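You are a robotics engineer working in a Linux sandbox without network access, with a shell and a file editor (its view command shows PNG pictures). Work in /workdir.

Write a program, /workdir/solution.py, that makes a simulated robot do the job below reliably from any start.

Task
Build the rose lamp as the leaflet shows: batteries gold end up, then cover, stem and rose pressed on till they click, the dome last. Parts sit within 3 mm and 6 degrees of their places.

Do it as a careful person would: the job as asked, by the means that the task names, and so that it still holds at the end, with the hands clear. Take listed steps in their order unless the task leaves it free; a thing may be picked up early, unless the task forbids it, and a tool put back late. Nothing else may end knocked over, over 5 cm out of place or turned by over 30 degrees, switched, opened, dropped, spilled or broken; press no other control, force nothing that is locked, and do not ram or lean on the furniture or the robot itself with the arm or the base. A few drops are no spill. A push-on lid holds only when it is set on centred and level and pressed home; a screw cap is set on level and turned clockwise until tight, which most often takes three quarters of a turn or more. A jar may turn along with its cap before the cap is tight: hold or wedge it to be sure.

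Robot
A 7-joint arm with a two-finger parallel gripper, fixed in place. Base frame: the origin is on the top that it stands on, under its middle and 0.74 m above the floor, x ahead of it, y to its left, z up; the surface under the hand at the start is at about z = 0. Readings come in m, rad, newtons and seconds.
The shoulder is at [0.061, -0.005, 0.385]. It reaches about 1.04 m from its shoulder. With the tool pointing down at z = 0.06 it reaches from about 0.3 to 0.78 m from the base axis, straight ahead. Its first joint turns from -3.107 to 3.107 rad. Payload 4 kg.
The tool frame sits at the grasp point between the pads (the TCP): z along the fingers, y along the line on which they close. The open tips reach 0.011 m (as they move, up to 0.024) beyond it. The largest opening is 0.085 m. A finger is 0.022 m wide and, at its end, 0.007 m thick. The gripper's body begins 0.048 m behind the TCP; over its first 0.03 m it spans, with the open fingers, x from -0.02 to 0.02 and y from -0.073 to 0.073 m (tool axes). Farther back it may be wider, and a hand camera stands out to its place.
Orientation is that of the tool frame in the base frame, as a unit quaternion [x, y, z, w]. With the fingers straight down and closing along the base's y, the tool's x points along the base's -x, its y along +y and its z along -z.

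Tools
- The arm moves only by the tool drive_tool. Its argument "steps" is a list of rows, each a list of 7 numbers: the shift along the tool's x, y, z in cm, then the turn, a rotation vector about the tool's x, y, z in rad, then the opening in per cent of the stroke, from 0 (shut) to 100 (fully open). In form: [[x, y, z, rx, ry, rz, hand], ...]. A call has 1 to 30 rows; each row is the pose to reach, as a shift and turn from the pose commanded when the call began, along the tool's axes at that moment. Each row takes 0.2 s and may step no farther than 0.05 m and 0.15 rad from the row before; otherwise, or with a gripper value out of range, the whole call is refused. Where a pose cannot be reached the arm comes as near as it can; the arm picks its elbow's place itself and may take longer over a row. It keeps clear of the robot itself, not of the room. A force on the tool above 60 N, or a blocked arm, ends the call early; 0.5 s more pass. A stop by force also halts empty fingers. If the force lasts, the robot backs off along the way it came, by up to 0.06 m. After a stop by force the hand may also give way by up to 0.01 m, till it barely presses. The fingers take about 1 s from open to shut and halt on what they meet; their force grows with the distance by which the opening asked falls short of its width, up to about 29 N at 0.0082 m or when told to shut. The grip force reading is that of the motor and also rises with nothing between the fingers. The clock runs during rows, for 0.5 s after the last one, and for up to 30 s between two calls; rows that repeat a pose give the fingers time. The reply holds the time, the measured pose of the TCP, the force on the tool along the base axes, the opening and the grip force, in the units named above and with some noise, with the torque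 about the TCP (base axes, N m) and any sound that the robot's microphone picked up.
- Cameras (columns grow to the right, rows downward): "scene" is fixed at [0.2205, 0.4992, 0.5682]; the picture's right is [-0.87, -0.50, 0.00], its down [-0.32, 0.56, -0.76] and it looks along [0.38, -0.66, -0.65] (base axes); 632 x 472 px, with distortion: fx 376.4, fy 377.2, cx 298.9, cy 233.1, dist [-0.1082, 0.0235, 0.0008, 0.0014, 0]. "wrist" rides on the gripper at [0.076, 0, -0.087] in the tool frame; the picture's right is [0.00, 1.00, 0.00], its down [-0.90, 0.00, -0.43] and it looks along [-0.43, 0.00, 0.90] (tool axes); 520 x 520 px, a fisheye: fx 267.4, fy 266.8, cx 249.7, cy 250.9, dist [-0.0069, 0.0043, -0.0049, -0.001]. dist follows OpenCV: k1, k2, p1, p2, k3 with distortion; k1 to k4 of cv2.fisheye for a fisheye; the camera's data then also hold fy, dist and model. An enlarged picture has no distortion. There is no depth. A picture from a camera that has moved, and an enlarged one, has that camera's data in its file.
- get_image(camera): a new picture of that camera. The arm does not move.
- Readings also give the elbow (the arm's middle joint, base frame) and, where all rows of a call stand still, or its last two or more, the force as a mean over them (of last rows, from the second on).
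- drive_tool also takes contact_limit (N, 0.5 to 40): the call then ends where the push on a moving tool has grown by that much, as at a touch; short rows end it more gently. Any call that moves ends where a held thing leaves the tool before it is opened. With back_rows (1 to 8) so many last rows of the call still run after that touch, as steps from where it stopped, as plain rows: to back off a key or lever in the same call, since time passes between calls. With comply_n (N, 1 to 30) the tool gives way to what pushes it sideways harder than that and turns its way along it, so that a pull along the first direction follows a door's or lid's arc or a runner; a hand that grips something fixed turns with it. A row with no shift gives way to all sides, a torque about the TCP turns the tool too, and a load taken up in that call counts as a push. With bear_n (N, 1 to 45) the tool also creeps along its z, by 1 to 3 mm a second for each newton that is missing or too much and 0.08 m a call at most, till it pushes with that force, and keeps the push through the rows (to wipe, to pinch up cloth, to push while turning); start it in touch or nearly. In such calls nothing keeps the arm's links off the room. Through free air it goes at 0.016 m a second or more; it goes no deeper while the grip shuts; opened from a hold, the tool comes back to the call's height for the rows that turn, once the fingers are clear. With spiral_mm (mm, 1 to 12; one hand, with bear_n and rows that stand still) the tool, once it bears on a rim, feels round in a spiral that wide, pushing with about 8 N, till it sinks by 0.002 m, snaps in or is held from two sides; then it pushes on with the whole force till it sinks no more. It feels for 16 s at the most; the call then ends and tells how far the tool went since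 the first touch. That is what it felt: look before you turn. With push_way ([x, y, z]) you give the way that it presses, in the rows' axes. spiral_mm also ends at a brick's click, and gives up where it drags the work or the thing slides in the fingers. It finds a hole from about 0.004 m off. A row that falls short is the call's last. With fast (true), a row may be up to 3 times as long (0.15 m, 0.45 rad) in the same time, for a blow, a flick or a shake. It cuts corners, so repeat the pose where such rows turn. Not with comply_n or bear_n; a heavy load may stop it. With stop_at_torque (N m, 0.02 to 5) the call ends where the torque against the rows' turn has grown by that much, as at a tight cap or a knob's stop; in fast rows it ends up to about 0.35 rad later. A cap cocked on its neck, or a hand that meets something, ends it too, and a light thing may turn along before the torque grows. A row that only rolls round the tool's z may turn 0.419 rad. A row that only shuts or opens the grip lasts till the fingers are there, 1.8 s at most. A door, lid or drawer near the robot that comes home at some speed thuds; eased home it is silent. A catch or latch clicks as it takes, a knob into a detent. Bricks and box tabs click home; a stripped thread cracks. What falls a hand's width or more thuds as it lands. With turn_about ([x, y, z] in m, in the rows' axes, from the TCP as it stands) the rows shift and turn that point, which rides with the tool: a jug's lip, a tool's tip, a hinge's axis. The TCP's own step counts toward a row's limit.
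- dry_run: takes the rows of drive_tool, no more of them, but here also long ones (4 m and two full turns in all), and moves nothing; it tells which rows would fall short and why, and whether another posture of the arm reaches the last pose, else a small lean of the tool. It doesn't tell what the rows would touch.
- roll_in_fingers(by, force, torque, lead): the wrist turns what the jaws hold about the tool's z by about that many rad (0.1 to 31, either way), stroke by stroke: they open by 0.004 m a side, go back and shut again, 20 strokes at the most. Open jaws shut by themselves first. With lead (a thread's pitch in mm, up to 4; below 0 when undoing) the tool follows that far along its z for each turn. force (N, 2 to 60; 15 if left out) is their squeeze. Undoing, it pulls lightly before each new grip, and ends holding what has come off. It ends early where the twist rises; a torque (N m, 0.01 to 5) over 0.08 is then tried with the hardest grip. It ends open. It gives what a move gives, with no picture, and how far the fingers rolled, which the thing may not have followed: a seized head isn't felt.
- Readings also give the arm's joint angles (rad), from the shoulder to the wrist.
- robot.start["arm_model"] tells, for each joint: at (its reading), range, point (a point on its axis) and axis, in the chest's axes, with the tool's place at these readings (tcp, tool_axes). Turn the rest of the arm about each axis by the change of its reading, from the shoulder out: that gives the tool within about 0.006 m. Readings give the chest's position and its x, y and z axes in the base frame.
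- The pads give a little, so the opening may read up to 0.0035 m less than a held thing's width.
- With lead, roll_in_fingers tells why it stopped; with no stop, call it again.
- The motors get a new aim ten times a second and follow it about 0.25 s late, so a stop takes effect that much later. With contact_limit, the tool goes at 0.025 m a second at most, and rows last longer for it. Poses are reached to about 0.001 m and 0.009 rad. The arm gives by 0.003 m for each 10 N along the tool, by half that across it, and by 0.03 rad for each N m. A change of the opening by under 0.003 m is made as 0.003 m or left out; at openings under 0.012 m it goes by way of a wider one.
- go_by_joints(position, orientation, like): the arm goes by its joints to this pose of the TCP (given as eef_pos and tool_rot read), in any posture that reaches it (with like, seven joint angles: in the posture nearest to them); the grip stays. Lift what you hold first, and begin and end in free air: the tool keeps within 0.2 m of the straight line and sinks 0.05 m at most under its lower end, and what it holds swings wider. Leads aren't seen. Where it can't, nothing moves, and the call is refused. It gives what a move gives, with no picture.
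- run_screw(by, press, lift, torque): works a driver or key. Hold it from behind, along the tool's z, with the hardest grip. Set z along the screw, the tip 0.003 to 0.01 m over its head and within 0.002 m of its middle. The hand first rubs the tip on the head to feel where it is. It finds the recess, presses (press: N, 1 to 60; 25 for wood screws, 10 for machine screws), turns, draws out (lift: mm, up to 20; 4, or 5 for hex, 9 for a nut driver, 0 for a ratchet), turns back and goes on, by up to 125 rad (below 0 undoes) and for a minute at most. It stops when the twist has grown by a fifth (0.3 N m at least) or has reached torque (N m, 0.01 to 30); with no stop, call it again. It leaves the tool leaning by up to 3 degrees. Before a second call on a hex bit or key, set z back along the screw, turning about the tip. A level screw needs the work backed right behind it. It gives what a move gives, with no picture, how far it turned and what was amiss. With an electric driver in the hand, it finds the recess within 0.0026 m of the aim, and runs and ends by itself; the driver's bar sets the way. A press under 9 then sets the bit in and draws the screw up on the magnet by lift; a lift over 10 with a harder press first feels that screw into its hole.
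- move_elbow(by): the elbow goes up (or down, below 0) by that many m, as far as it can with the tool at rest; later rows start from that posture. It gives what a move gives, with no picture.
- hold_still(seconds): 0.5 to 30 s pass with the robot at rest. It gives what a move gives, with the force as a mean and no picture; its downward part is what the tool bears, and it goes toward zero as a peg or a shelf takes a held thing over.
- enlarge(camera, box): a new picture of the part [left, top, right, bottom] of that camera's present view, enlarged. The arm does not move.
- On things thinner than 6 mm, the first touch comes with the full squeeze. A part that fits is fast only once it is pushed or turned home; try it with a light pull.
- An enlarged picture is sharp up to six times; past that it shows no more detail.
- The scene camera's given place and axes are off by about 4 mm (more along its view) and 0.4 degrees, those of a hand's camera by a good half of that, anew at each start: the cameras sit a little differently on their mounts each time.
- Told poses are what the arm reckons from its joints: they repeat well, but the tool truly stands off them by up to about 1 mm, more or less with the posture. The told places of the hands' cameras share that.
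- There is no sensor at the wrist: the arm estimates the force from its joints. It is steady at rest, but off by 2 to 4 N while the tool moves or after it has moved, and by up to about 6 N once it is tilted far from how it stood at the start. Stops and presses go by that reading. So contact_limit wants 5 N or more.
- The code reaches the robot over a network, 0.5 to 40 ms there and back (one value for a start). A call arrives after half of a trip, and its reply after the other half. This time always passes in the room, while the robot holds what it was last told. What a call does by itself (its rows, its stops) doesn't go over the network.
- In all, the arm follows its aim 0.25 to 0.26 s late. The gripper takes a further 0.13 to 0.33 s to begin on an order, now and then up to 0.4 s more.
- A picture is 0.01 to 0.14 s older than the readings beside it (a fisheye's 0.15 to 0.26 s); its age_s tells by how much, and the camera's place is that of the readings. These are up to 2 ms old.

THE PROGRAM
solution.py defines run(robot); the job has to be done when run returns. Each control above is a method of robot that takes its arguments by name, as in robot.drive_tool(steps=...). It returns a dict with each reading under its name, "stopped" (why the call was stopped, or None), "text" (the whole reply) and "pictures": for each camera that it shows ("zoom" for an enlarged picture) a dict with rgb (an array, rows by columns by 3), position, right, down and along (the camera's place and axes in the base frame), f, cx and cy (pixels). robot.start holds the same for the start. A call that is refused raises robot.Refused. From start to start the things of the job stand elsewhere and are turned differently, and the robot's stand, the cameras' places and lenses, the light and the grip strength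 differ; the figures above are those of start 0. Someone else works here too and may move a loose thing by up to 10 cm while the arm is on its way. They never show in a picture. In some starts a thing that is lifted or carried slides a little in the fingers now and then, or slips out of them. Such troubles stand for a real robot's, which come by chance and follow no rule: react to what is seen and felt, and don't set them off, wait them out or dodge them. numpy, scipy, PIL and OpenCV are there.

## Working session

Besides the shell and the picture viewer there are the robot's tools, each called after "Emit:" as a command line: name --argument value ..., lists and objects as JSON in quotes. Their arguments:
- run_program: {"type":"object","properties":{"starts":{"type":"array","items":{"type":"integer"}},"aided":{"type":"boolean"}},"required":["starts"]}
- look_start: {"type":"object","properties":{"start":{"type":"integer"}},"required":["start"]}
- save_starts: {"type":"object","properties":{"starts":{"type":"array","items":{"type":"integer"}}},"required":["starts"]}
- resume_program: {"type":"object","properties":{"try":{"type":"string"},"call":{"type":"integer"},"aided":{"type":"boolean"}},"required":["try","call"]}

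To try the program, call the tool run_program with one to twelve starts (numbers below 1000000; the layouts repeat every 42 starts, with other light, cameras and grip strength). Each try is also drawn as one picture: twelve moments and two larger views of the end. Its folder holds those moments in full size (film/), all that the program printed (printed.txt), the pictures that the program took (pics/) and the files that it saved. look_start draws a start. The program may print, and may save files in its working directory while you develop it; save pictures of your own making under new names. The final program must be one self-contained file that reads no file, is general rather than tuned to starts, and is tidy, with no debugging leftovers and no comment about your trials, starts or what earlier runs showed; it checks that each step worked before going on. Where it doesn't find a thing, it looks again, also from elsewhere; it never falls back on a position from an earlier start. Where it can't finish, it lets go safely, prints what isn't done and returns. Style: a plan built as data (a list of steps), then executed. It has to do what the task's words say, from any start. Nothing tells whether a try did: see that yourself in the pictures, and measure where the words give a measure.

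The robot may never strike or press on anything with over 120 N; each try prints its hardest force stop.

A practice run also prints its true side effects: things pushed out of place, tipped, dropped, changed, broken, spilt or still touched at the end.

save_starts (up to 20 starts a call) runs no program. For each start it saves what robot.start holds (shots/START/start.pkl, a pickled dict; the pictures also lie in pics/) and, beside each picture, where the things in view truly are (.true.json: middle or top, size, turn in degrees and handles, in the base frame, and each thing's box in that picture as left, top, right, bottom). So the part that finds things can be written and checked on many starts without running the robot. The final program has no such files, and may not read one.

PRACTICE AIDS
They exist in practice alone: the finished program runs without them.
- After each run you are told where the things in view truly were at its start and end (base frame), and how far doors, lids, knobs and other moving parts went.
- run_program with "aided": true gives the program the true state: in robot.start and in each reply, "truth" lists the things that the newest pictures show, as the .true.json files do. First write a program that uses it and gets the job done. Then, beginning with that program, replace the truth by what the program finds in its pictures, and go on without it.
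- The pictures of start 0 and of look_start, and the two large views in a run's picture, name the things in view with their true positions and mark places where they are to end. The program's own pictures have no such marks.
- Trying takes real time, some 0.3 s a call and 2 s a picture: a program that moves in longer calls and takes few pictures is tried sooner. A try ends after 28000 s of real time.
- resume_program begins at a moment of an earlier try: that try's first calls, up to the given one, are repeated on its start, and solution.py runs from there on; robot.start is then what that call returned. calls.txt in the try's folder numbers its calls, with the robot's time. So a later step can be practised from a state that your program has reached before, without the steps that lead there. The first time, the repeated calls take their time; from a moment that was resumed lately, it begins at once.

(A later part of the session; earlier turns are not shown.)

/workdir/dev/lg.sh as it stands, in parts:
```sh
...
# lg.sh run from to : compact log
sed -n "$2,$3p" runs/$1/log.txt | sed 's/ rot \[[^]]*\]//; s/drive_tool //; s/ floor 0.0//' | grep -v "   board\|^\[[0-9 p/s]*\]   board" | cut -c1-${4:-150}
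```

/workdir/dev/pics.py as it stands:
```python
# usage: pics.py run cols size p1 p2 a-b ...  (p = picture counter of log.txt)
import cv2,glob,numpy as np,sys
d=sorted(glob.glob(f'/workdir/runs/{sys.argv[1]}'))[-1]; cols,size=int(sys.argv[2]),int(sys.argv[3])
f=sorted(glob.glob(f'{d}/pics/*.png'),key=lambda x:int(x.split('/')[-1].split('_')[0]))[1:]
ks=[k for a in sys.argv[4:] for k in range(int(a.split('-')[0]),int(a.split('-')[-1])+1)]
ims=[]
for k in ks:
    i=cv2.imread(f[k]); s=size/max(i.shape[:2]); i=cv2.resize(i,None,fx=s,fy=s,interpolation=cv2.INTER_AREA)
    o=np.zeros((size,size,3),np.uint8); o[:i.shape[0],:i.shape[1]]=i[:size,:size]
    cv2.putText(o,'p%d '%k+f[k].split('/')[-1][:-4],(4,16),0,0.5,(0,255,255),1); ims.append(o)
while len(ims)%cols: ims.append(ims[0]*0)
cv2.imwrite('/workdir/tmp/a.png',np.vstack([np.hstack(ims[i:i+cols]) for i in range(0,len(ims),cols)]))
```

View /workdir/runs/015_start5/film.png

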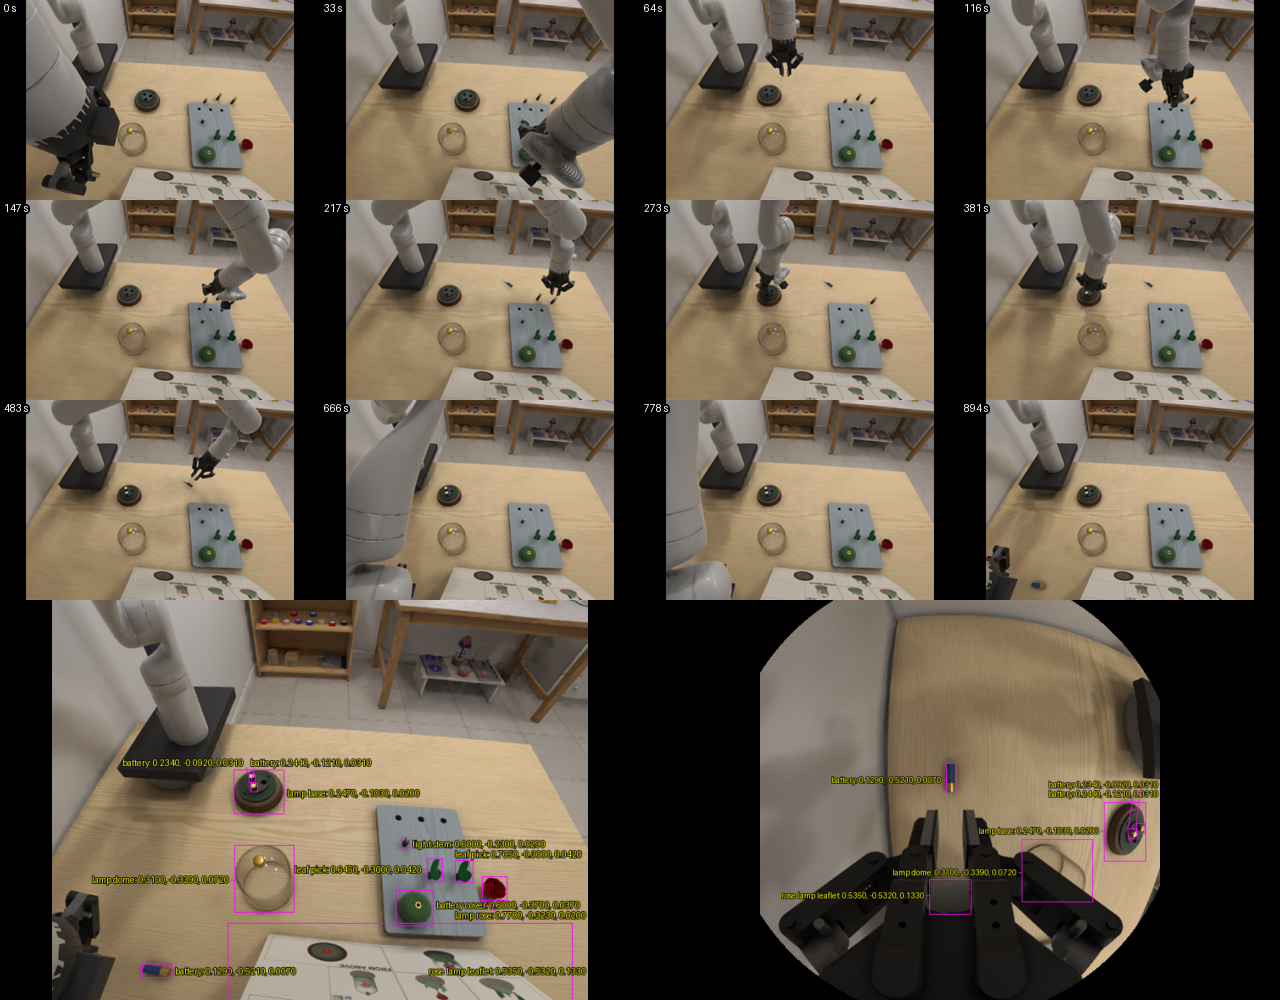

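```bash
cd /workdir; python3 dev/pics.py 015_start5 4 420 40-41 54-55 64-65 73-74; grep -n "" runs/015_start4/log.txt | awk '/STEP press the cover/{f=1} f' | cut -d: -f2- > tmp/l.txt; sed 's/ rot \[[^]]*\]//; s/drive_tool //; s/ floor 0.0//' tmp/l.txt | grep -v "board\|base share\|insert " | cut -c1-150 | head -80
```

```text
[359 p79 590/363s] STEP press the cover on
[379 p84 618/379s]   measure rose True18 share 0.25 err[-0.7 -0.7  0. ] tilt 0/0 yaw 0/135.0 
[388 p86 634/386s]   measure leaf True18 share 0.72 err[-0.1 -0.4 -0. ] tilt 0/0 yaw 0/180.0 
[398 p88 647/394s]   measure cover True18 share 0.57 err[-0.6 -0.3 -0.5] tilt 0/0 yaw -0/180.0 
[398 p88 647/394s]   pick cover w60 c0.1 lean 10 roll -0 ease 0.87 op 76 to [ 347.9 -142.5   34. ]
[407 p89 664/401s]   picked: last look share 0.64 moved [0. 0. 0.] op 60.5 g 28.9
[407 p89 664/401s] TROUBLE no clear way leads there
[412 p90 670/407s]    hold share 0.63 best 0.63 moved [0.8 0.6 0.3] err[-0.  -0.1 -0.6] tilt 1/1 yaw 35/-145.0
[417 p92 676/412s]    hold share 0.59 best 0.61 moved [ 0.7 -0.4 -0.3] err[-0.3 -0.  -0. ] tilt 0/0 yaw 35/-145.0
[426 p94 684/419s]    hold share 0.54 best 0.54 moved [-0.1  0.   0.1] err[-0.7 -0.1  0.1] tilt 0/1 yaw 35/-145.0
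[431 p95 690/424s]       {'contact_limit': 9} p [ 349.2 -143.    66.8] F [-1.2, 0.4, 0.3] op 60.5  touch 
[432 p95 693/425s]       {'bear_n': 16} p [ 349.3 -143.2   65.5] F [-3.1, 1.8, 17.3] op 60.5  snap
[432 p95 693/425s]   inserted True left [ 0.7 -0.4  0.5] F [-3.1, 1.8, 17.3]
[442 p97 706/432s]   seated 0.3 0.2 0.6 shares 0.50 0.47 err[-0.2 -0.4 -0.3] tilt 1/0 yaw -5/-145.0
[442 p97 706/432s] STEP press the stem on
[462 p102 733/448s]   measure stem True share 0.58 err[-0.7 -1.  -0. ] tilt 90/91 yaw 94/94.0 
[468 p104 742/454s]   measure stem True share 0.75 err[-0.9 -0.5 -0. ] tilt 90/91 yaw 94/94.0 
[468 p104 742/469s]   pick stem w12 c1.4 lean 40 roll 5 ease 0.83 op 19 to [ 347.6 -142.6   60. ]
[481 p105 776/479s]   picked: last look share 0.74 moved [ 0.  -0.1 -0. ] op 11.5 g 28.9
[486 p106 784/486s]    hold share 0.74 best 0.74 moved [-0.3  0.4  1.2] err[-0.5  0.8 -0.1] tilt 0/1 yaw -93/-92.0
[491 p108 788/491s]    hold share 0.70 best 0.78 moved [0. 0. 0.] err[-0.3  1.2 -0.5] tilt 0/0 yaw -93/-92.0
[496 p109 795/496s]       {'contact_limit': 9} p [ 348.9 -164.6  102.6] F [-4.0, 0.5, -3.3] op 11.5  touch 
[497 p109 798/498s]       {'bear_n': 14} p [ 349.2 -164.6   97.1] F [-4.4, 0.3, 15.4] op 11.5  snap
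[497 p109 798/498s]   inserted True left [ 0.2 -0.1 -0.9] F [-4.4, 0.3, 15.4]
[507 p111 813/505s]   seated 0.7 0.2 0.6 shares 0.64 0.64 err[-0.   0.1  0.2] tilt 1/1 yaw -5/-92.0
[507 p111 813/505s] STEP push leaf 1 into its slot
[524 p116 838/519s]   measure leaf True18 share 0.65 err[-0.3 -0.3 -0. ] tilt 0/0 yaw 0/180.0 
[532 p118 849/525s]   measure leaf True18 share 0.55 err[-0.5 -0.4 -0. ] tilt 0/0 yaw 1/180.0 
[532 p118 849/525s]   pick leaf w2 c0.2 lean 20 roll -0 ease 0.81 op 18 to [ 310.  -138.7   22. ]
[543 p119 867/532s]   picked: last look share 0.58 moved [-0.  0.  0.] op 1.9 g 23.2
[546 p119 876/537s] DROPPED leaf
[546 p119 876/537s] TROUBLE dropped
[572 p126 910/559s]   found 7 ['leaf[  28 -518    2]'] missing []
[580 p128 924/567s]   measure leaf True18 share 0.69 err[-0.5 -0.3 -0. ] tilt 0/0 yaw 0/180.0 
[580 p128 924/567s]   pick leaf w2 c0.2 lean 20 roll 0 ease 0.56 op 18 to [ 310.  -138.7   22. ]
[594 p129 948/577s]   picked: last look share 0.71 moved [-0. -0.  0.] op 1.9 g 22.8
[598 p130 957/583s]    hold share 0.56 best 0.56 moved [-0.4  0.7  0.1] err[-0.3  0.3  0.2] tilt 0/0 yaw 175/-5.0
[603 p132 962/588s]    hold share 0.30 best 0.48 moved [ 0.4 -0.5 -0.2] err[-0.7  0.6 -0.1] tilt 0/0 yaw 175/-5.0
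[610 p133 971/595s]   inserted False left [ 0.1 -0.2  0.3] F [-2.1, 0.7, 3.0]
[618 p135 982/601s]   seated 0.7 0.3 1.6 shares 0.86 0.88 err[-0.5 -0.8  0.3] tilt 2/0 yaw -4/-5.0
[618 p135 982/601s] STEP push leaf 2 into its slot
[650 p143 1022/626s]   measure leaf True share 0.13 err[ -0.4   0.6 -14. ] tilt 90/72 yaw 88/179.0 
[650 p143 1022/627s]   pick leaf w40 c0.1 lean 0 roll 0 ease 0.29 op 56 to [   8.8 -538.     2. ]
[654 p144 1028/630s] TROUBLE the leaf is no longer where it was
[684 p151 1070/654s]   measure leaf False share 0.09 err[ -0.1   1.9 -14. ] tilt 90/72 yaw 88/179.0 
[684 p151 1070/654s] TROUBLE a part is no longer where it was
[710 p158 1106/675s]   found 7 [] missing ['leaf']
[711 p159 1106/676s]   found 1 [] missing ['leaf']
[739 p167 1144/699s]   measure leaf False share 0.00 err[ 385.3 -464.3  -56. ] tilt 90/0 yaw 95/-5.0 
[739 p167 1144/699s]   found 13 [] missing ['leaf']
[740 p168 1144/700s]   found 1 [] missing ['leaf']
[783 p181 1188/730s]   found 16 [] missing ['leaf']
[783 p181 1188/730s] TROUBLE no leaf is to be found
[806 p188 1218/749s]   found 7 [] missing ['leaf']
[807 p189 1218/750s]   found 1 [] missing ['leaf']
[828 p195 1242/767s]   found 13 [] missing ['leaf']
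[829 p196 1242/768s]   found 1 [] missing ['leaf']
[872 p209 1288/800s]   found 16 [] missing ['leaf']
[872 p209 1288/800s] TROUBLE no leaf is to be found
[895 p216 1317/819s]   found 7 [] missing ['leaf']
[896 p217 1317/820s]   found 1 [] missing ['leaf']
[916 p223 1340/835s]   found 13 [] missing ['leaf']
[917 p224 1340/837s]   found 1 [] missing ['leaf']
[963 p237 1389/870s]   found 16 [] missing ['leaf']
[963 p237 1389/870s] TROUBLE no leaf is to be found
[988 p244 1420/890s]   found 7 [] missing ['leaf']
[989 p245 1420/891s]   found 1 [] missing ['leaf']
[1007 p251 1442/907s]   found 13 [] missing ['leaf']
[1008 p252 1442/908s]   found 1 [] missing ['leaf']
[1048 p265 1485/939s]   found 16 [] missing ['leaf']
[1048 p265 1485/939s] TROUBLE no leaf is to be found
[1073 p272 1516/959s]   found 7 [] missing ['leaf']
[1074 p273 1516/960s]   found 1 [] missing ['leaf']
[1094 p279 1540/976s]   found 13 [] missing ['leaf']
[1095 p280 1540/977s]   found 1 [] missing ['leaf']
[1138 p293 1585/1007s]   found 16 [] missing ['leaf']
[1138 p293 1585/1007s] TROUBLE no leaf is to be found
[1162 p300 1616/1026s]   found 7 [] missing ['leaf']
[1163 p301 1616/1027s]   found 1 [] missing ['leaf']
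[1181 p307 1637/1042s]   found 13 [] missing ['leaf']
```

View /workdir/tmp/a.png

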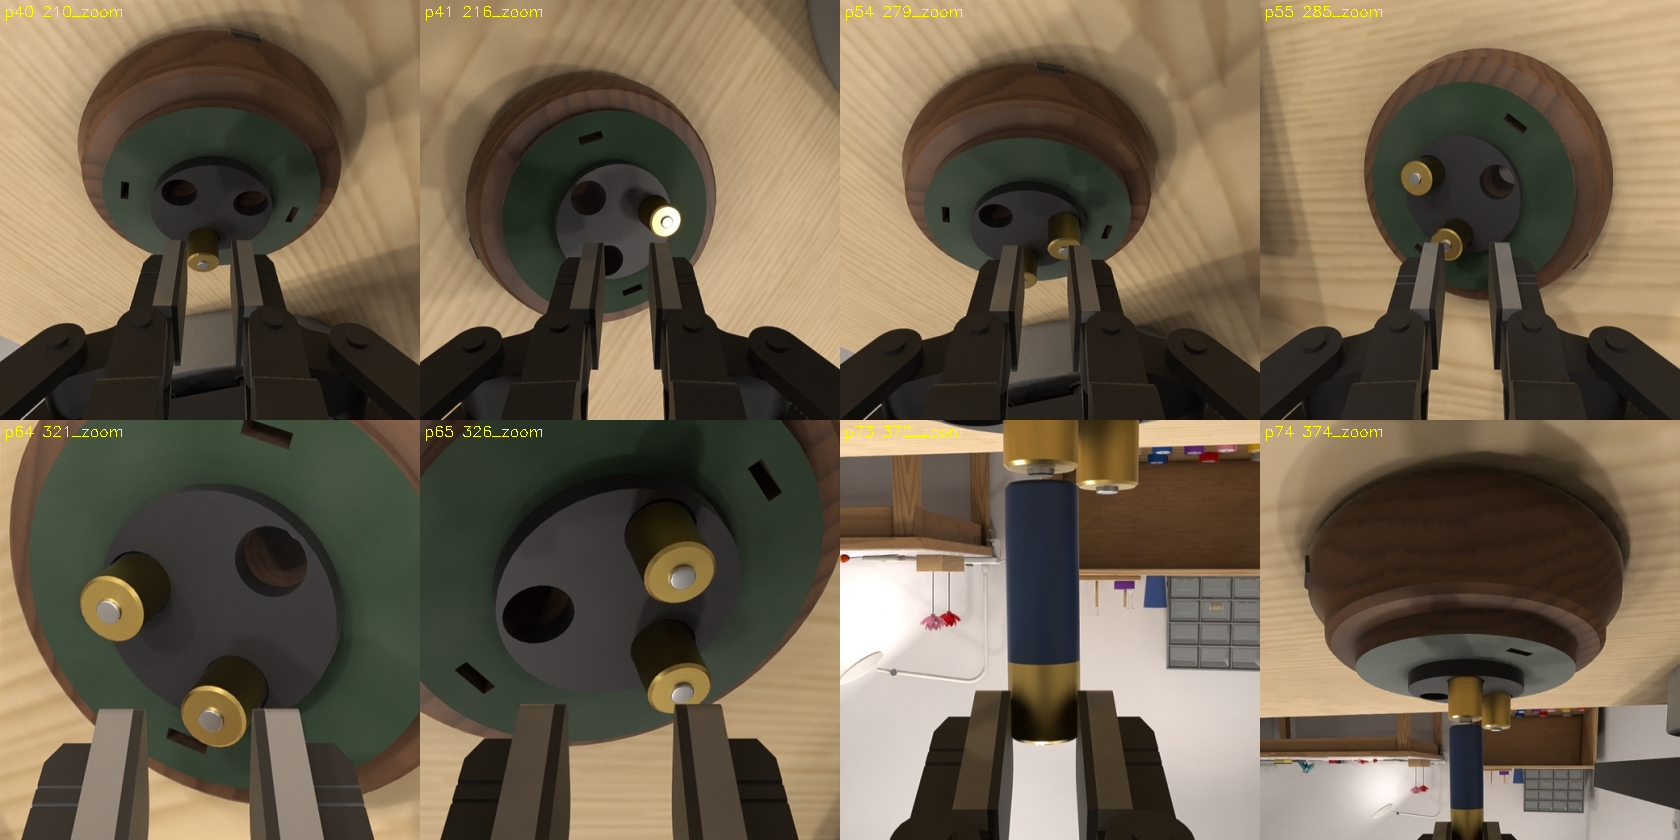

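```bash
cd /workdir && ls && wc -l src/*.py dev/*.py && cat build.sh && cat src/a_geom.py src/b_arm.py src/c_cam.py
```

```text
__pycache__
build.sh
dev
pics
runs
sheet.py
shots
solution.py
src
start0
tab.py
tmp
   164 src/a_geom.py
   193 src/b_arm.py
   145 src/c_cam.py
   173 src/d_shape.py
   101 src/e_kit.py
   165 src/f_find.py
   148 src/g_room.py
   130 src/h_plan.py
   230 src/i_scout.py
   273 src/j_job.py
    15 dev/bp.py
    14 dev/col.py
     8 dev/dbg.py
    13 dev/drop.py
    11 dev/e1.py
    37 dev/e2.py
    23 dev/e3.py
    47 dev/e4.py
    28 dev/e5.py
    16 dev/e6.py
     9 dev/ed.py
    47 dev/fit2.py
    36 dev/fitdims.py
    33 dev/grip.py
    73 dev/hooks.py
     7 dev/it.py
    46 dev/lib0.py
    30 dev/load.py
    13 dev/mont.py
    12 dev/pics.py
    22 dev/rp.py
     6 dev/scenes.py
    18 dev/shelf.py
     7 dev/st.py
    17 dev/t_c.py
    11 dev/t_col.py
    29 dev/t_cov.py
    35 dev/t_find.py
    11 dev/t_h.py
    15 dev/t_hand.py
    15 dev/t_l.py
     7 dev/t_leaf.py
    13 dev/t_lf.py
     8 dev/t_map.py
     9 dev/t_o.py
    35 dev/t_plan.py
    21 dev/t_r.py
    26 dev/t_rose.py
     6 dev/t_start.py
    23 dev/t_stat.py
    16 dev/t_why.py
  2590 total
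#!/bin/bash
cd /workdir; cat src/*.py "$@" > solution.py; python3 -m py_compile solution.py
"""Builds the rose lamp: finds the parts with the wrist camera and fits them as the leaflet shows."""
from collections import namedtuple
from functools import lru_cache
from itertools import product

import cv2
import numpy as np
from scipy.spatial.transform import Rotation

rad = np.radians
UP = np.array([0.0, 0.0, 1.0])


class Trouble(Exception):
    """A step did not work out; it may be tried again."""


# ---------------------------------------------------------------- geometry

def unit(v):
    v = np.asarray(v, float)
    return v / np.maximum(np.linalg.norm(v, axis=-1, keepdims=True), 1e-12)


def wrap(angle):
    return (angle + np.pi) % (2 * np.pi) - np.pi


def spin(vector):
    return Rotation.from_rotvec(vector).as_matrix()


def turn_of(matrix):
    return Rotation.from_matrix(matrix).as_rotvec()


def rot_y(a):
    return np.array([[np.cos(a), 0, np.sin(a)], [0, 1, 0], [-np.sin(a), 0, np.cos(a)]])


def rot_z(a):
    return np.array([[np.cos(a), -np.sin(a), 0], [np.sin(a), np.cos(a), 0], [0, 0, 1]])


def level(heading):
    return np.array([np.cos(heading), np.sin(heading), 0.0])


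def angle_between(a, b):
    return float(np.arccos(np.clip(unit(a) @ unit(b), -1, 1)))


def swing(a, b):
    """The shortest rotation that takes direction a to direction b."""
    axis = np.cross(a, b)
    if np.linalg.norm(axis) < 1e-9:
        axis = np.cross(a, [0.6, 0.8, 0.0])
    return spin(unit(axis) * angle_between(a, b))


def aim(heading, pitch=0.0, roll=0.0):
    """Tool axes. The camera faces the heading; pitch swings the fingers from straight down
    toward the heading and roll swings them to its left."""
    return rot_z(heading) @ rot_y(-pitch) @ spin([roll, 0, 0]) @ np.diag([-1.0, 1.0, -1.0])


class Pose:
    """A place p and axes R (columns)."""

    def __init__(self, p, R=None):
        self.p = np.array(p, float)
        self.R = np.eye(3) if R is None else np.array(R, float)

    def __matmul__(self, other):
        return Pose(self.at(other.p), self.R @ other.R)

    def at(self, points):
        return np.asarray(points, float) @ self.R.T + self.p

    def inv(self):
        return Pose(-self.R.T @ self.p, self.R.T)

    def moved(self, shift):
        return Pose(self.p + shift, self.R)

    def raised(self, height):
        return self.moved(height * UP)

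    @property
    def axis(self):
        return self.R[:, 2]

    @property
    def yaw(self):
        return float(np.arctan2(self.R[1, 0], self.R[0, 0]))


ORIGIN = Pose([0, 0, 0])


def line(a, b, stride=0.03, twist=0.12):
    """Evenly spaced poses from a (left out) to b."""
    turn = turn_of(a.R.T @ b.R)
    n = int(max(1, np.ceil(np.linalg.norm(b.p - a.p) / stride), np.ceil(np.linalg.norm(turn) / twist)))
    return [Pose(a.p + (b.p - a.p) * k / n, a.R @ spin(turn * k / n)) for k in range(1, n + 1)]


def spread(spots, apart):
    """Those of the spots that lie this far from all that were taken before them."""
    taken = []
    for spot in spots:
        if all(np.linalg.norm((spot - other)[:2]) > apart for other in taken):
            taken.append(spot)
    return taken


def solid(pose, low, high, rounded=False):
    """A block, or a cylinder along z, from low to high in the axes of a pose.
    It is kept as slabs: rows of a normal, the offset of the middle and half the thickness."""
    half = np.abs(np.subtract(high, low)) / 2
    normals, halves = np.eye(3), half
    if rounded:
        normals = np.array([level(t) for t in np.arange(6) * np.pi / 6] + [UP])
        halves = [half[0]] * 6 + [half[2]]
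    normals = normals @ pose.R.T
    return np.column_stack([normals, normals @ pose.at(np.add(low, high) / 2), halves])


def skin(front, back, step, rounded=False):
    """Points on a tapering block, or a cone, between two rectangles (x from, x to, y from, y to, z)."""
    front, back = np.array(front, float), np.array(back, float)
    points = []
    for x0, x1, y0, y1, z in np.linspace(front, back, 1 + int(np.ceil(abs(front[4] - back[4]) / step))):
        u, v = (a.ravel() for a in np.meshgrid(*[np.linspace(-1, 1, 1 + int(np.ceil(abs(size) / step)))
                                                 for size in (x1 - x0, y1 - y0)]))
        out = np.maximum(np.abs(u), np.abs(v))
        if rounded:
            u, v = np.array([u, v]) * out / np.maximum(np.hypot(u, v), 1e-9)
        layer = np.column_stack([x0 + (x1 - x0) * (u + 1) / 2, y0 + (y1 - y0) * (v + 1) / 2, np.full(len(u), z)])
        points.append(layer[out == 1] if points else layer)
    return np.vstack(points)


class Solids:
    """Several solids, to keep away from or to be hidden by."""

    def __init__(self, solids):
        slabs = np.array([np.resize(s, (7, 5)) for s in solids], np.float32)
        self.normals, self.offsets, self.halves = slabs[..., :3], slabs[..., 3:4], slabs[..., 4:]

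    def gap(self, points):
        """How far each point is from the nearest solid, at the least."""
        outside = self.normals @ points.T.astype(np.float32)
        outside -= self.offsets
        np.abs(outside, out=outside)
        outside -= self.halves
        return outside.max(axis=1).min(axis=0)

    def hide(self, eye, points, margin=0.0008):
        """Which points lie in or behind a solid as seen from the eye."""
        start, way = self.normals @ eye[:, None] - self.offsets, self.normals @ (points - eye).T + 1e-12
        a, b = (-self.halves - margin - start) / way, (self.halves + margin - start) / way
        enter, leave = np.minimum(a, b).max(axis=1), np.maximum(a, b).min(axis=1)
        return np.any((enter < leave) & (enter < 1) & (enter > 0), axis=0)


# ---------------------------------------------------------------- the arm

STROKE = 0.085
PAD = 0.011  # half the width of a finger
CAMERA = Pose([0.076, 0, -0.087], rot_y(-np.arcsin(0.43)) @ rot_z(np.pi / 2))


def tip_reach(opening):
    """How far the fingertips reach beyond the TCP; they swing forward as they shut."""
    return np.sqrt(0.0575 ** 2 - (opening / 2 - 0.0057) ** 2) - 0.0333


def hand_blocks(opening):
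    """What the camera sees of the fingers and the palm, as blocks in the tool's axes."""
    y, z = opening / 2, tip_reach(opening)
    links = ((PAD, 0.007, 0.0, 0.038), (0.009, 0.014, 0.006, 0.04), (0.015, 0.031, 0.036, 0.06))
    blocks = [((-x, side * y, z - far), (x, side * (y + thick), z - near))
              for side in (-1, 1) for x, thick, near, far in links]
    return blocks + [((-0.02, -0.073, -0.095), (0.02, 0.073, -0.048))]


@lru_cache(maxsize=None)
def hand_points(opening):
    """Points on the hand, its camera and the wrist, and the room that each of them needs (drawn in mm)."""
    y, z = 500 * opening, 1000 * tip_reach(opening)
    wide = 63 + 0.25 * y
    finger = [(skin((-11, 11, y, y + 7, z), (-11, 11, y, y + 7, z - 38), 5), 0),
              (skin((-7.5, 7.5, y + 7, y + 13, z - 6.5), (-13.5, 13.5, y + 7, y + 32, z - 45), 6), 0),
              (skin((-14, 14, y, y + 32, z - 45), (-20, 20, 0, wide, -70), 9), 1),
              (skin((-20, 20, 0, wide, -70), (-20, 20, 0, wide - 8, -88), 10), 1)]
    parts = finger + [(points * [1, -1, 1], room) for points, room in finger] + [
        (skin((-12, 12, -20, 20, -48), (-38, 38, -40, 40, -100), 9, True), 1),
        (skin((-38, 38, -38, 38, -100), (-38, 38, -38, 38, -200), 14, True), 3),
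        (skin((-42, 42, -42, 42, -200), (-50, 50, -50, 50, -360), 22, True), 8),
        (skin((-55, -30, -18, 18, -84), (-55, -30, -18, 18, -121), 10), 1),
        (skin((72, 90, -15, 15, -83), (58, 98, -15, 15, -100), 9), 2),
        (skin((50, 98, -15, 15, -105), (33, 85, -15, 15, -125), 12), 2),
        (skin((33, 79, -46, 46, -132), (33, 79, -46, 46, -173), 14), 3)]
    return (np.vstack([points for points, _ in parts]) / 1000,
            np.concatenate([np.full(len(points), room / 1000) for points, room in parts]))


class Chain:
    """Closed-form kinematics of the arm with its elbow straight up."""

    def __init__(self, start):
        model = start["arm_model"]
        points = np.array(model["point"])
        self.shoulder = np.array(start["chest position"]) + [points[0][0], points[0][1], 0.0]
        self.upper = np.linalg.norm(points[3] - points[1])
        self.fore = np.linalg.norm(points[5] - points[3])
        self.hand = np.linalg.norm(np.array(model["tcp"]) - points[5])
        self.low, self.high = np.array(model["range"]).T

    def pose(self, q):
        R = rot_z(q[0]) @ rot_y(q[1])
        p = self.shoulder + self.upper * R[:, 2]
        R = R @ rot_z(-q[2]) @ rot_y(q[3])
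        p = p + self.fore * R[:, 2]
        R = R @ rot_z(-q[4]) @ rot_y(q[5]) @ rot_z(np.pi - q[6])
        return Pose(p + self.hand * R[:, 2], R)

    def joints(self, pose):
        """Joint angles for a tool pose, or None beyond the reach."""
        w = pose.p - self.hand * pose.axis - self.shoulder
        far = np.linalg.norm(w)
        bend = (far ** 2 - self.upper ** 2 - self.fore ** 2) / (2 * self.upper * self.fore)
        if abs(bend) >= 1:
            return None
        q1, q4 = np.arctan2(w[1], w[0]), np.arccos(bend)
        q2 = np.arccos(w[2] / far) - np.arctan2(self.fore * np.sin(q4), self.upper + self.fore * bend)
        M = (rot_z(q1) @ rot_y(q2 + q4)).T @ pose.R
        return np.array([q1, q2, 0.0, q4, -np.arctan2(M[1, 2], M[0, 2]), np.arccos(np.clip(M[2, 2], -1, 1)),
                         wrap(np.pi - np.arctan2(M[2, 1], -M[2, 0]))])

    def stretch(self, pose):
        """The share of the arm's length that a pose takes."""
        return np.linalg.norm(pose.p - self.hand * pose.axis - self.shoulder) / (self.upper + self.fore)

    def ease(self, pose):
        """How far (rad) a pose is from the ends of the joints and from singular postures."""
        q = self.joints(pose)
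        if q is None:
            return -1.0
        wrist = pose.p - self.hand * pose.axis - self.shoulder
        return min(np.min(q - self.low), np.min(self.high - q), q[3] - 0.25, q[5] - 0.15, 2.2 - abs(q[4]),
                   1.9 - abs(q[0]), 5 * (np.hypot(*wrist[:2]) - 0.2))

    def forearm(self, pose):
        """Points from the elbow to the wrist."""
        q = self.joints(pose)
        elbow = self.shoulder + self.upper * (rot_z(q[0]) @ rot_y(q[1]))[:, 2]
        return np.linspace(elbow, pose.p - self.hand * pose.axis, 5)

    def inward(self, point):
        """The heading from a point to the arm's base."""
        return float(np.arctan2(self.shoulder[1] - point[1], self.shoulder[0] - point[0]))

    def arc(self, a, b, qa=None):
        """Poses from a to b along which the joints turn evenly and the height changes evenly."""
        qa, qb = self.joints(a) if qa is None else qa, self.joints(b)
        if qa is None or qb is None:
            return None
        n = 1 + int(np.abs(qb - qa).max() / 0.25)
        while True:
            shares = np.linspace(0, 1, n + 1)
            path = [self.pose(qa + s * (qb - qa)) for s in shares]
            path = [pose.raised(a.p[2] + s * (b.p[2] - a.p[2]) - pose.p[2]) for s, pose in zip(shares, path)]
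            longest = max(max(np.linalg.norm(u.p - v.p) / 0.035, np.linalg.norm(turn_of(u.R.T @ v.R)) / 0.13)
                          for u, v in zip(path, path[1:]))
            if longest <= 1:
                return path[1:]
            n = int(n * longest) + 1


class Arm:
    """Moves the tool through poses and keeps the newest readings."""

    def __init__(self, robot):
        self.robot = robot
        self.chain = Chain(robot.start)
        self.now = robot.start
        self.asked = STROKE
        self.clicked = False

    @property
    def pose(self):
        return Pose(self.now["eef_pos"], Rotation.from_quat(self.now["tool_rot"]).as_matrix())

    @property
    def q(self):
        return np.array(self.now["joint angles"])

    @property
    def opening(self):
        return self.now["opening"]

    def drive(self, poses, **options):
        """One call through the poses. Tells why it was stopped, if it was."""
        back = self.pose.inv()
        hand = float(np.clip(100 * self.asked / STROKE, 0, 100))
        steps = [[*map(float, 100 * step.p), *map(float, turn_of(step.R)), hand] for step in (back @ p for p in poses)]
        self.now = self.robot.drive_tool(steps=steps, **options)
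        self.clicked |= any(sound in str(self.now.get("heard")) for sound in ("snap", "click"))
        if "left the tool" in (self.now["stopped"] or ""):
            raise Trouble("the part slipped out of the fingers")
        return self.now["stopped"]

    def follow(self, path):
        """Drives through the poses, in as few calls as the rows' limits allow."""
        while path:
            here = self.pose
            path = line(here, path[0], 0.048, 0.145) + path[1:]
            n = 1
            while n < min(30, len(path)) and np.linalg.norm(turn_of(here.R.T @ path[n].R)) < 2.9:
                n += 1
            if self.drive(path[:n]):
                raise Trouble("the arm was stopped: %s" % self.now["stopped"])
            path = path[n:]

    def go(self, pose, stride=0.03):
        self.follow(line(self.pose, pose, stride) + [pose])

    def settle(self, pose):
        """Goes to a pose nearby as exactly as the arm can."""
        self.go(pose, 0.01)
        for _ in range(3):
            if np.linalg.norm(self.pose.p - pose.p) > 0.0003:
                self.follow([pose] * 2)

    def bear(self, force, **options):
        """Pushes straight down with this force for a while."""
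        way = [float(x) for x in -self.pose.R[2]]
        return self.drive([self.pose] * 10, bear_n=force, push_way=way, **options)

    def feel(self, pose, limit, stride):
        """Creeps toward a pose till the push on the tool has grown by the limit. Tells whether it did."""
        path = line(self.pose, pose, stride) + [pose]
        return any(self.drive(path[k:k + 30], contact_limit=limit) for k in range(0, len(path), 30))

    def raise_elbow(self):
        """Brings the elbow back up if it has drifted aside. Tells whether it had."""
        drifted = abs(self.q[2]) > 0.3
        if drifted:
            self.now = self.robot.move_elbow(by=0.3)
        return drifted

    def grip(self, opening):
        self.asked = min(opening, STROKE)
        self.drive([self.pose] * 2)
        return self.opening


# ---------------------------------------------------------------- pictures

def soft(x, width):
    return np.clip(0.5 + x / (2 * width), 0, 1)


def sample(image, pixels):
    pixels = pixels.astype(np.float32)
    return cv2.remap(image, pixels[..., 0], pixels[..., 1], cv2.INTER_LINEAR, borderMode=cv2.BORDER_REPLICATE)


def hues(rgb):
    """For each pixel: log(red / green), log(blue / green) and the brightness, 1 for the lit table."""
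    rgb = cv2.GaussianBlur(np.asarray(rgb, np.float32), (0, 0), 0.8) + 4
    light = rgb.max(axis=2) / max(np.percentile(rgb[::4, ::4, 0], 90), 130)
    return np.log(rgb[..., 0] / rgb[..., 1]), np.log(rgb[..., 2] / rgb[..., 1]), light


def tint_of(rgb):
    """A camera's colour cast, judged by the wooden table."""
    a, b, light = hues(rgb)
    wood = (a > 0.02) & (a < 0.25) & (a - b > 0.25) & (a - b < 0.55) & (light > 0.7)
    return (np.median(a[wood]) - 0.12, np.median(b[wood]) + 0.25) if wood.sum() > 500 else (0.0, 0.0)


# How much a pixel looks like a colour, from its hues.
COLOURS = {
    "green": lambda a, b, v: soft(np.minimum(-a, 0.02 - b) - 0.07, 0.05) * soft(-a - b - 0.14, 0.06),
    "red": lambda a, b, v: soft(a - 0.75, 0.15) * soft(a - b - 0.6, 0.15) * soft(b + 0.45, 0.15),
    "gold": lambda a, b, v: (soft(-b - 0.5 * a - 0.36, 0.07) * soft(a + 0.03, 0.05) * soft(-b - 1.6 * a, 0.1)
                             * soft(v - 0.3, 0.1)),
    "navy": lambda a, b, v: (soft(0.43 + 1.2 * np.maximum(b - 0.03, 0) - v, 0.07) * soft(b + 0.16, 0.06) * soft(0.2 - a, 0.05)
                             * soft(a + 1.5 * b + 0.15, 0.1)),
    "brown": lambda a, b, v: soft(a - 0.24, 0.06) * soft(0.75 - a, 0.1) * soft(b + 0.55, 0.1) * soft(0.85 - v, 0.1),
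    "grey": lambda a, b, v: soft(0.13 - np.abs(a), 0.05) * soft(0.17 - np.abs(b), 0.05) * soft(0.7 - v, 0.1),
    "hole": lambda a, b, v: soft(0.24 - v, 0.08),
    "board": lambda a, b, v: soft(b - a - 0.01, 0.025) * soft(0.1 - np.abs(b), 0.03) * soft(v - 0.35, 0.08),
    "paper": lambda a, b, v: soft(b + 0.16, 0.04) * soft(a - b - 0.02, 0.03) * soft(v - 0.55, 0.1),
    "table": lambda a, b, v: soft(a - b - 0.26, 0.04) * soft(b + 0.42, 0.05) * soft(0.24 - a, 0.04) * soft(v - 0.35, 0.1),
}


class View:
    """One picture with its camera. For the wrist camera, mount holds the correction of its told place
    (first three numbers) and axes (last three), and opening tells where the fingers hide things."""

    def __init__(self, data, tint=None, mount=None, opening=None):
        self.rgb = np.asarray(data["rgb"])
        self.tint = tint or tint_of(self.rgb)
        u, _, v = np.linalg.svd(np.column_stack([data["right"], data["down"], data["along"]]))
        self.told = Pose(data["position"], u @ v)
        self.mount = mount
        tool = self.told @ CAMERA.inv()
        self.hand = [] if opening is None else [solid(tool, *corners) for corners in hand_blocks(opening)]
        self.f = np.array([data["f"], data.get("fy", data["f"])])
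        self.centre = np.array([data["cx"], data["cy"]])
        self.model = data.get("model")
        self.dist = np.array(data["dist"], float) if self.model else None
        self.size = np.array(self.rgb.shape[1::-1])
        self.maps = {}

    @property
    def pose(self):
        return self.told if self.mount is None else self.told @ Pose(self.mount[:3], spin(self.mount[3:]))

    def pixels(self, points, pose=None):
        pose = pose or self.pose
        v = (np.asarray(points, float) - pose.p) @ pose.R
        if self.model == "fisheye":
            r = np.maximum(np.linalg.norm(v[..., :2], axis=-1, keepdims=True), 1e-12)
            t = np.minimum(np.arctan2(r, v[..., 2:]), 1.45)
            xy = v[..., :2] / r * t * (1 + sum(k * t ** (2 * i + 2) for i, k in enumerate(self.dist)))
        else:
            xy = v[..., :2] / np.maximum(v[..., 2:], 1e-4)
            if self.model:
                square = np.minimum(np.sum(xy ** 2, axis=-1, keepdims=True), 3.0)
                xy = xy * (1 + self.dist[0] * square + self.dist[1] * square ** 2)
        return xy * self.f + self.centre

    def rays(self, pixels):
        xy = (np.asarray(pixels, float) - self.centre) / self.f
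        if self.model == "fisheye":
            r = t = np.maximum(np.linalg.norm(xy, axis=-1, keepdims=True), 1e-12)
            for _ in range(5):
                t = r / (1 + sum(k * t ** (2 * i + 2) for i, k in enumerate(self.dist)))
            v = np.concatenate([xy / r * np.sin(t), np.cos(t)], -1)
        else:
            v = unit(np.concatenate([xy, np.ones_like(xy[..., :1])], -1))
        return v @ self.pose.R.T

    def ground(self, pixels, height):
        """Where the rays through these pixels meet a level plane."""
        rays, eye = self.rays(pixels), self.pose.p
        return eye + rays * (height - eye[2]) / np.minimum(rays[..., 2:], -1e-3)

    def shows(self, pixels, margin=0):
        return np.all((pixels >= margin) & (pixels <= self.size - 1 - margin), axis=-1)

    def colour(self, name):
        """How much each pixel looks like a colour, from 0 to 1."""
        if name not in self.maps:
            a, b, light = hues(self.rgb)
            self.maps[name] = COLOURS[name](a - self.tint[0], b - self.tint[1], light).astype(np.float32)
        return self.maps[name]

    def clear(self):
        """The pixels that show the room, not the hand or the rim of the lens."""
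        if "clear" not in self.maps:
            grid = np.stack(np.meshgrid(*[np.arange(1.5, n, 4) for n in self.size]), -1)
            rays, eye = self.rays(grid).reshape(-1, 3), self.told.p
            clear = rays @ self.told.axis > np.cos(rad(61))
            if self.hand:
                clear &= ~Solids(self.hand).hide(eye, eye + rays, 0.002)
            self.maps["clear"] = cv2.resize(clear.reshape(grid.shape[:2]).astype(np.uint8), self.rgb.shape[1::-1]) > 0
        return self.maps["clear"]


class Eye:
    """The wrist camera. Its pictures lag, so the arm rests a moment before each."""

    def __init__(self, arm):
        self.arm = arm
        self.mount = np.zeros(6)
        self.lens = View(arm.robot.start["pictures"]["wrist"])

    def view(self, data):
        return View(data, self.lens.tint, self.mount, self.arm.opening)

    def whole(self):
        self.arm.follow([self.arm.pose])
        return self.view(self.arm.robot.get_image(camera="wrist")["pictures"]["wrist"])

    def scene(self):
        return View(self.arm.robot.get_image(camera="scene")["pictures"]["scene"])

    def zoom(self, point, radius):
        """An enlarged picture of the ball of this radius round a point."""
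        self.arm.follow([self.arm.pose])
        camera = self.arm.pose @ CAMERA
        half = np.clip(self.lens.f[0] * radius / np.linalg.norm(point - camera.p), 40, 170)
        middle = np.clip(self.lens.pixels(point, camera), half, self.lens.size - 1 - half)
        box = [int(round(x)) for x in (*(middle - half), *(middle + half))]
        return self.view(self.arm.robot.enlarge(camera="wrist", box=box)["pictures"]["zoom"])
```

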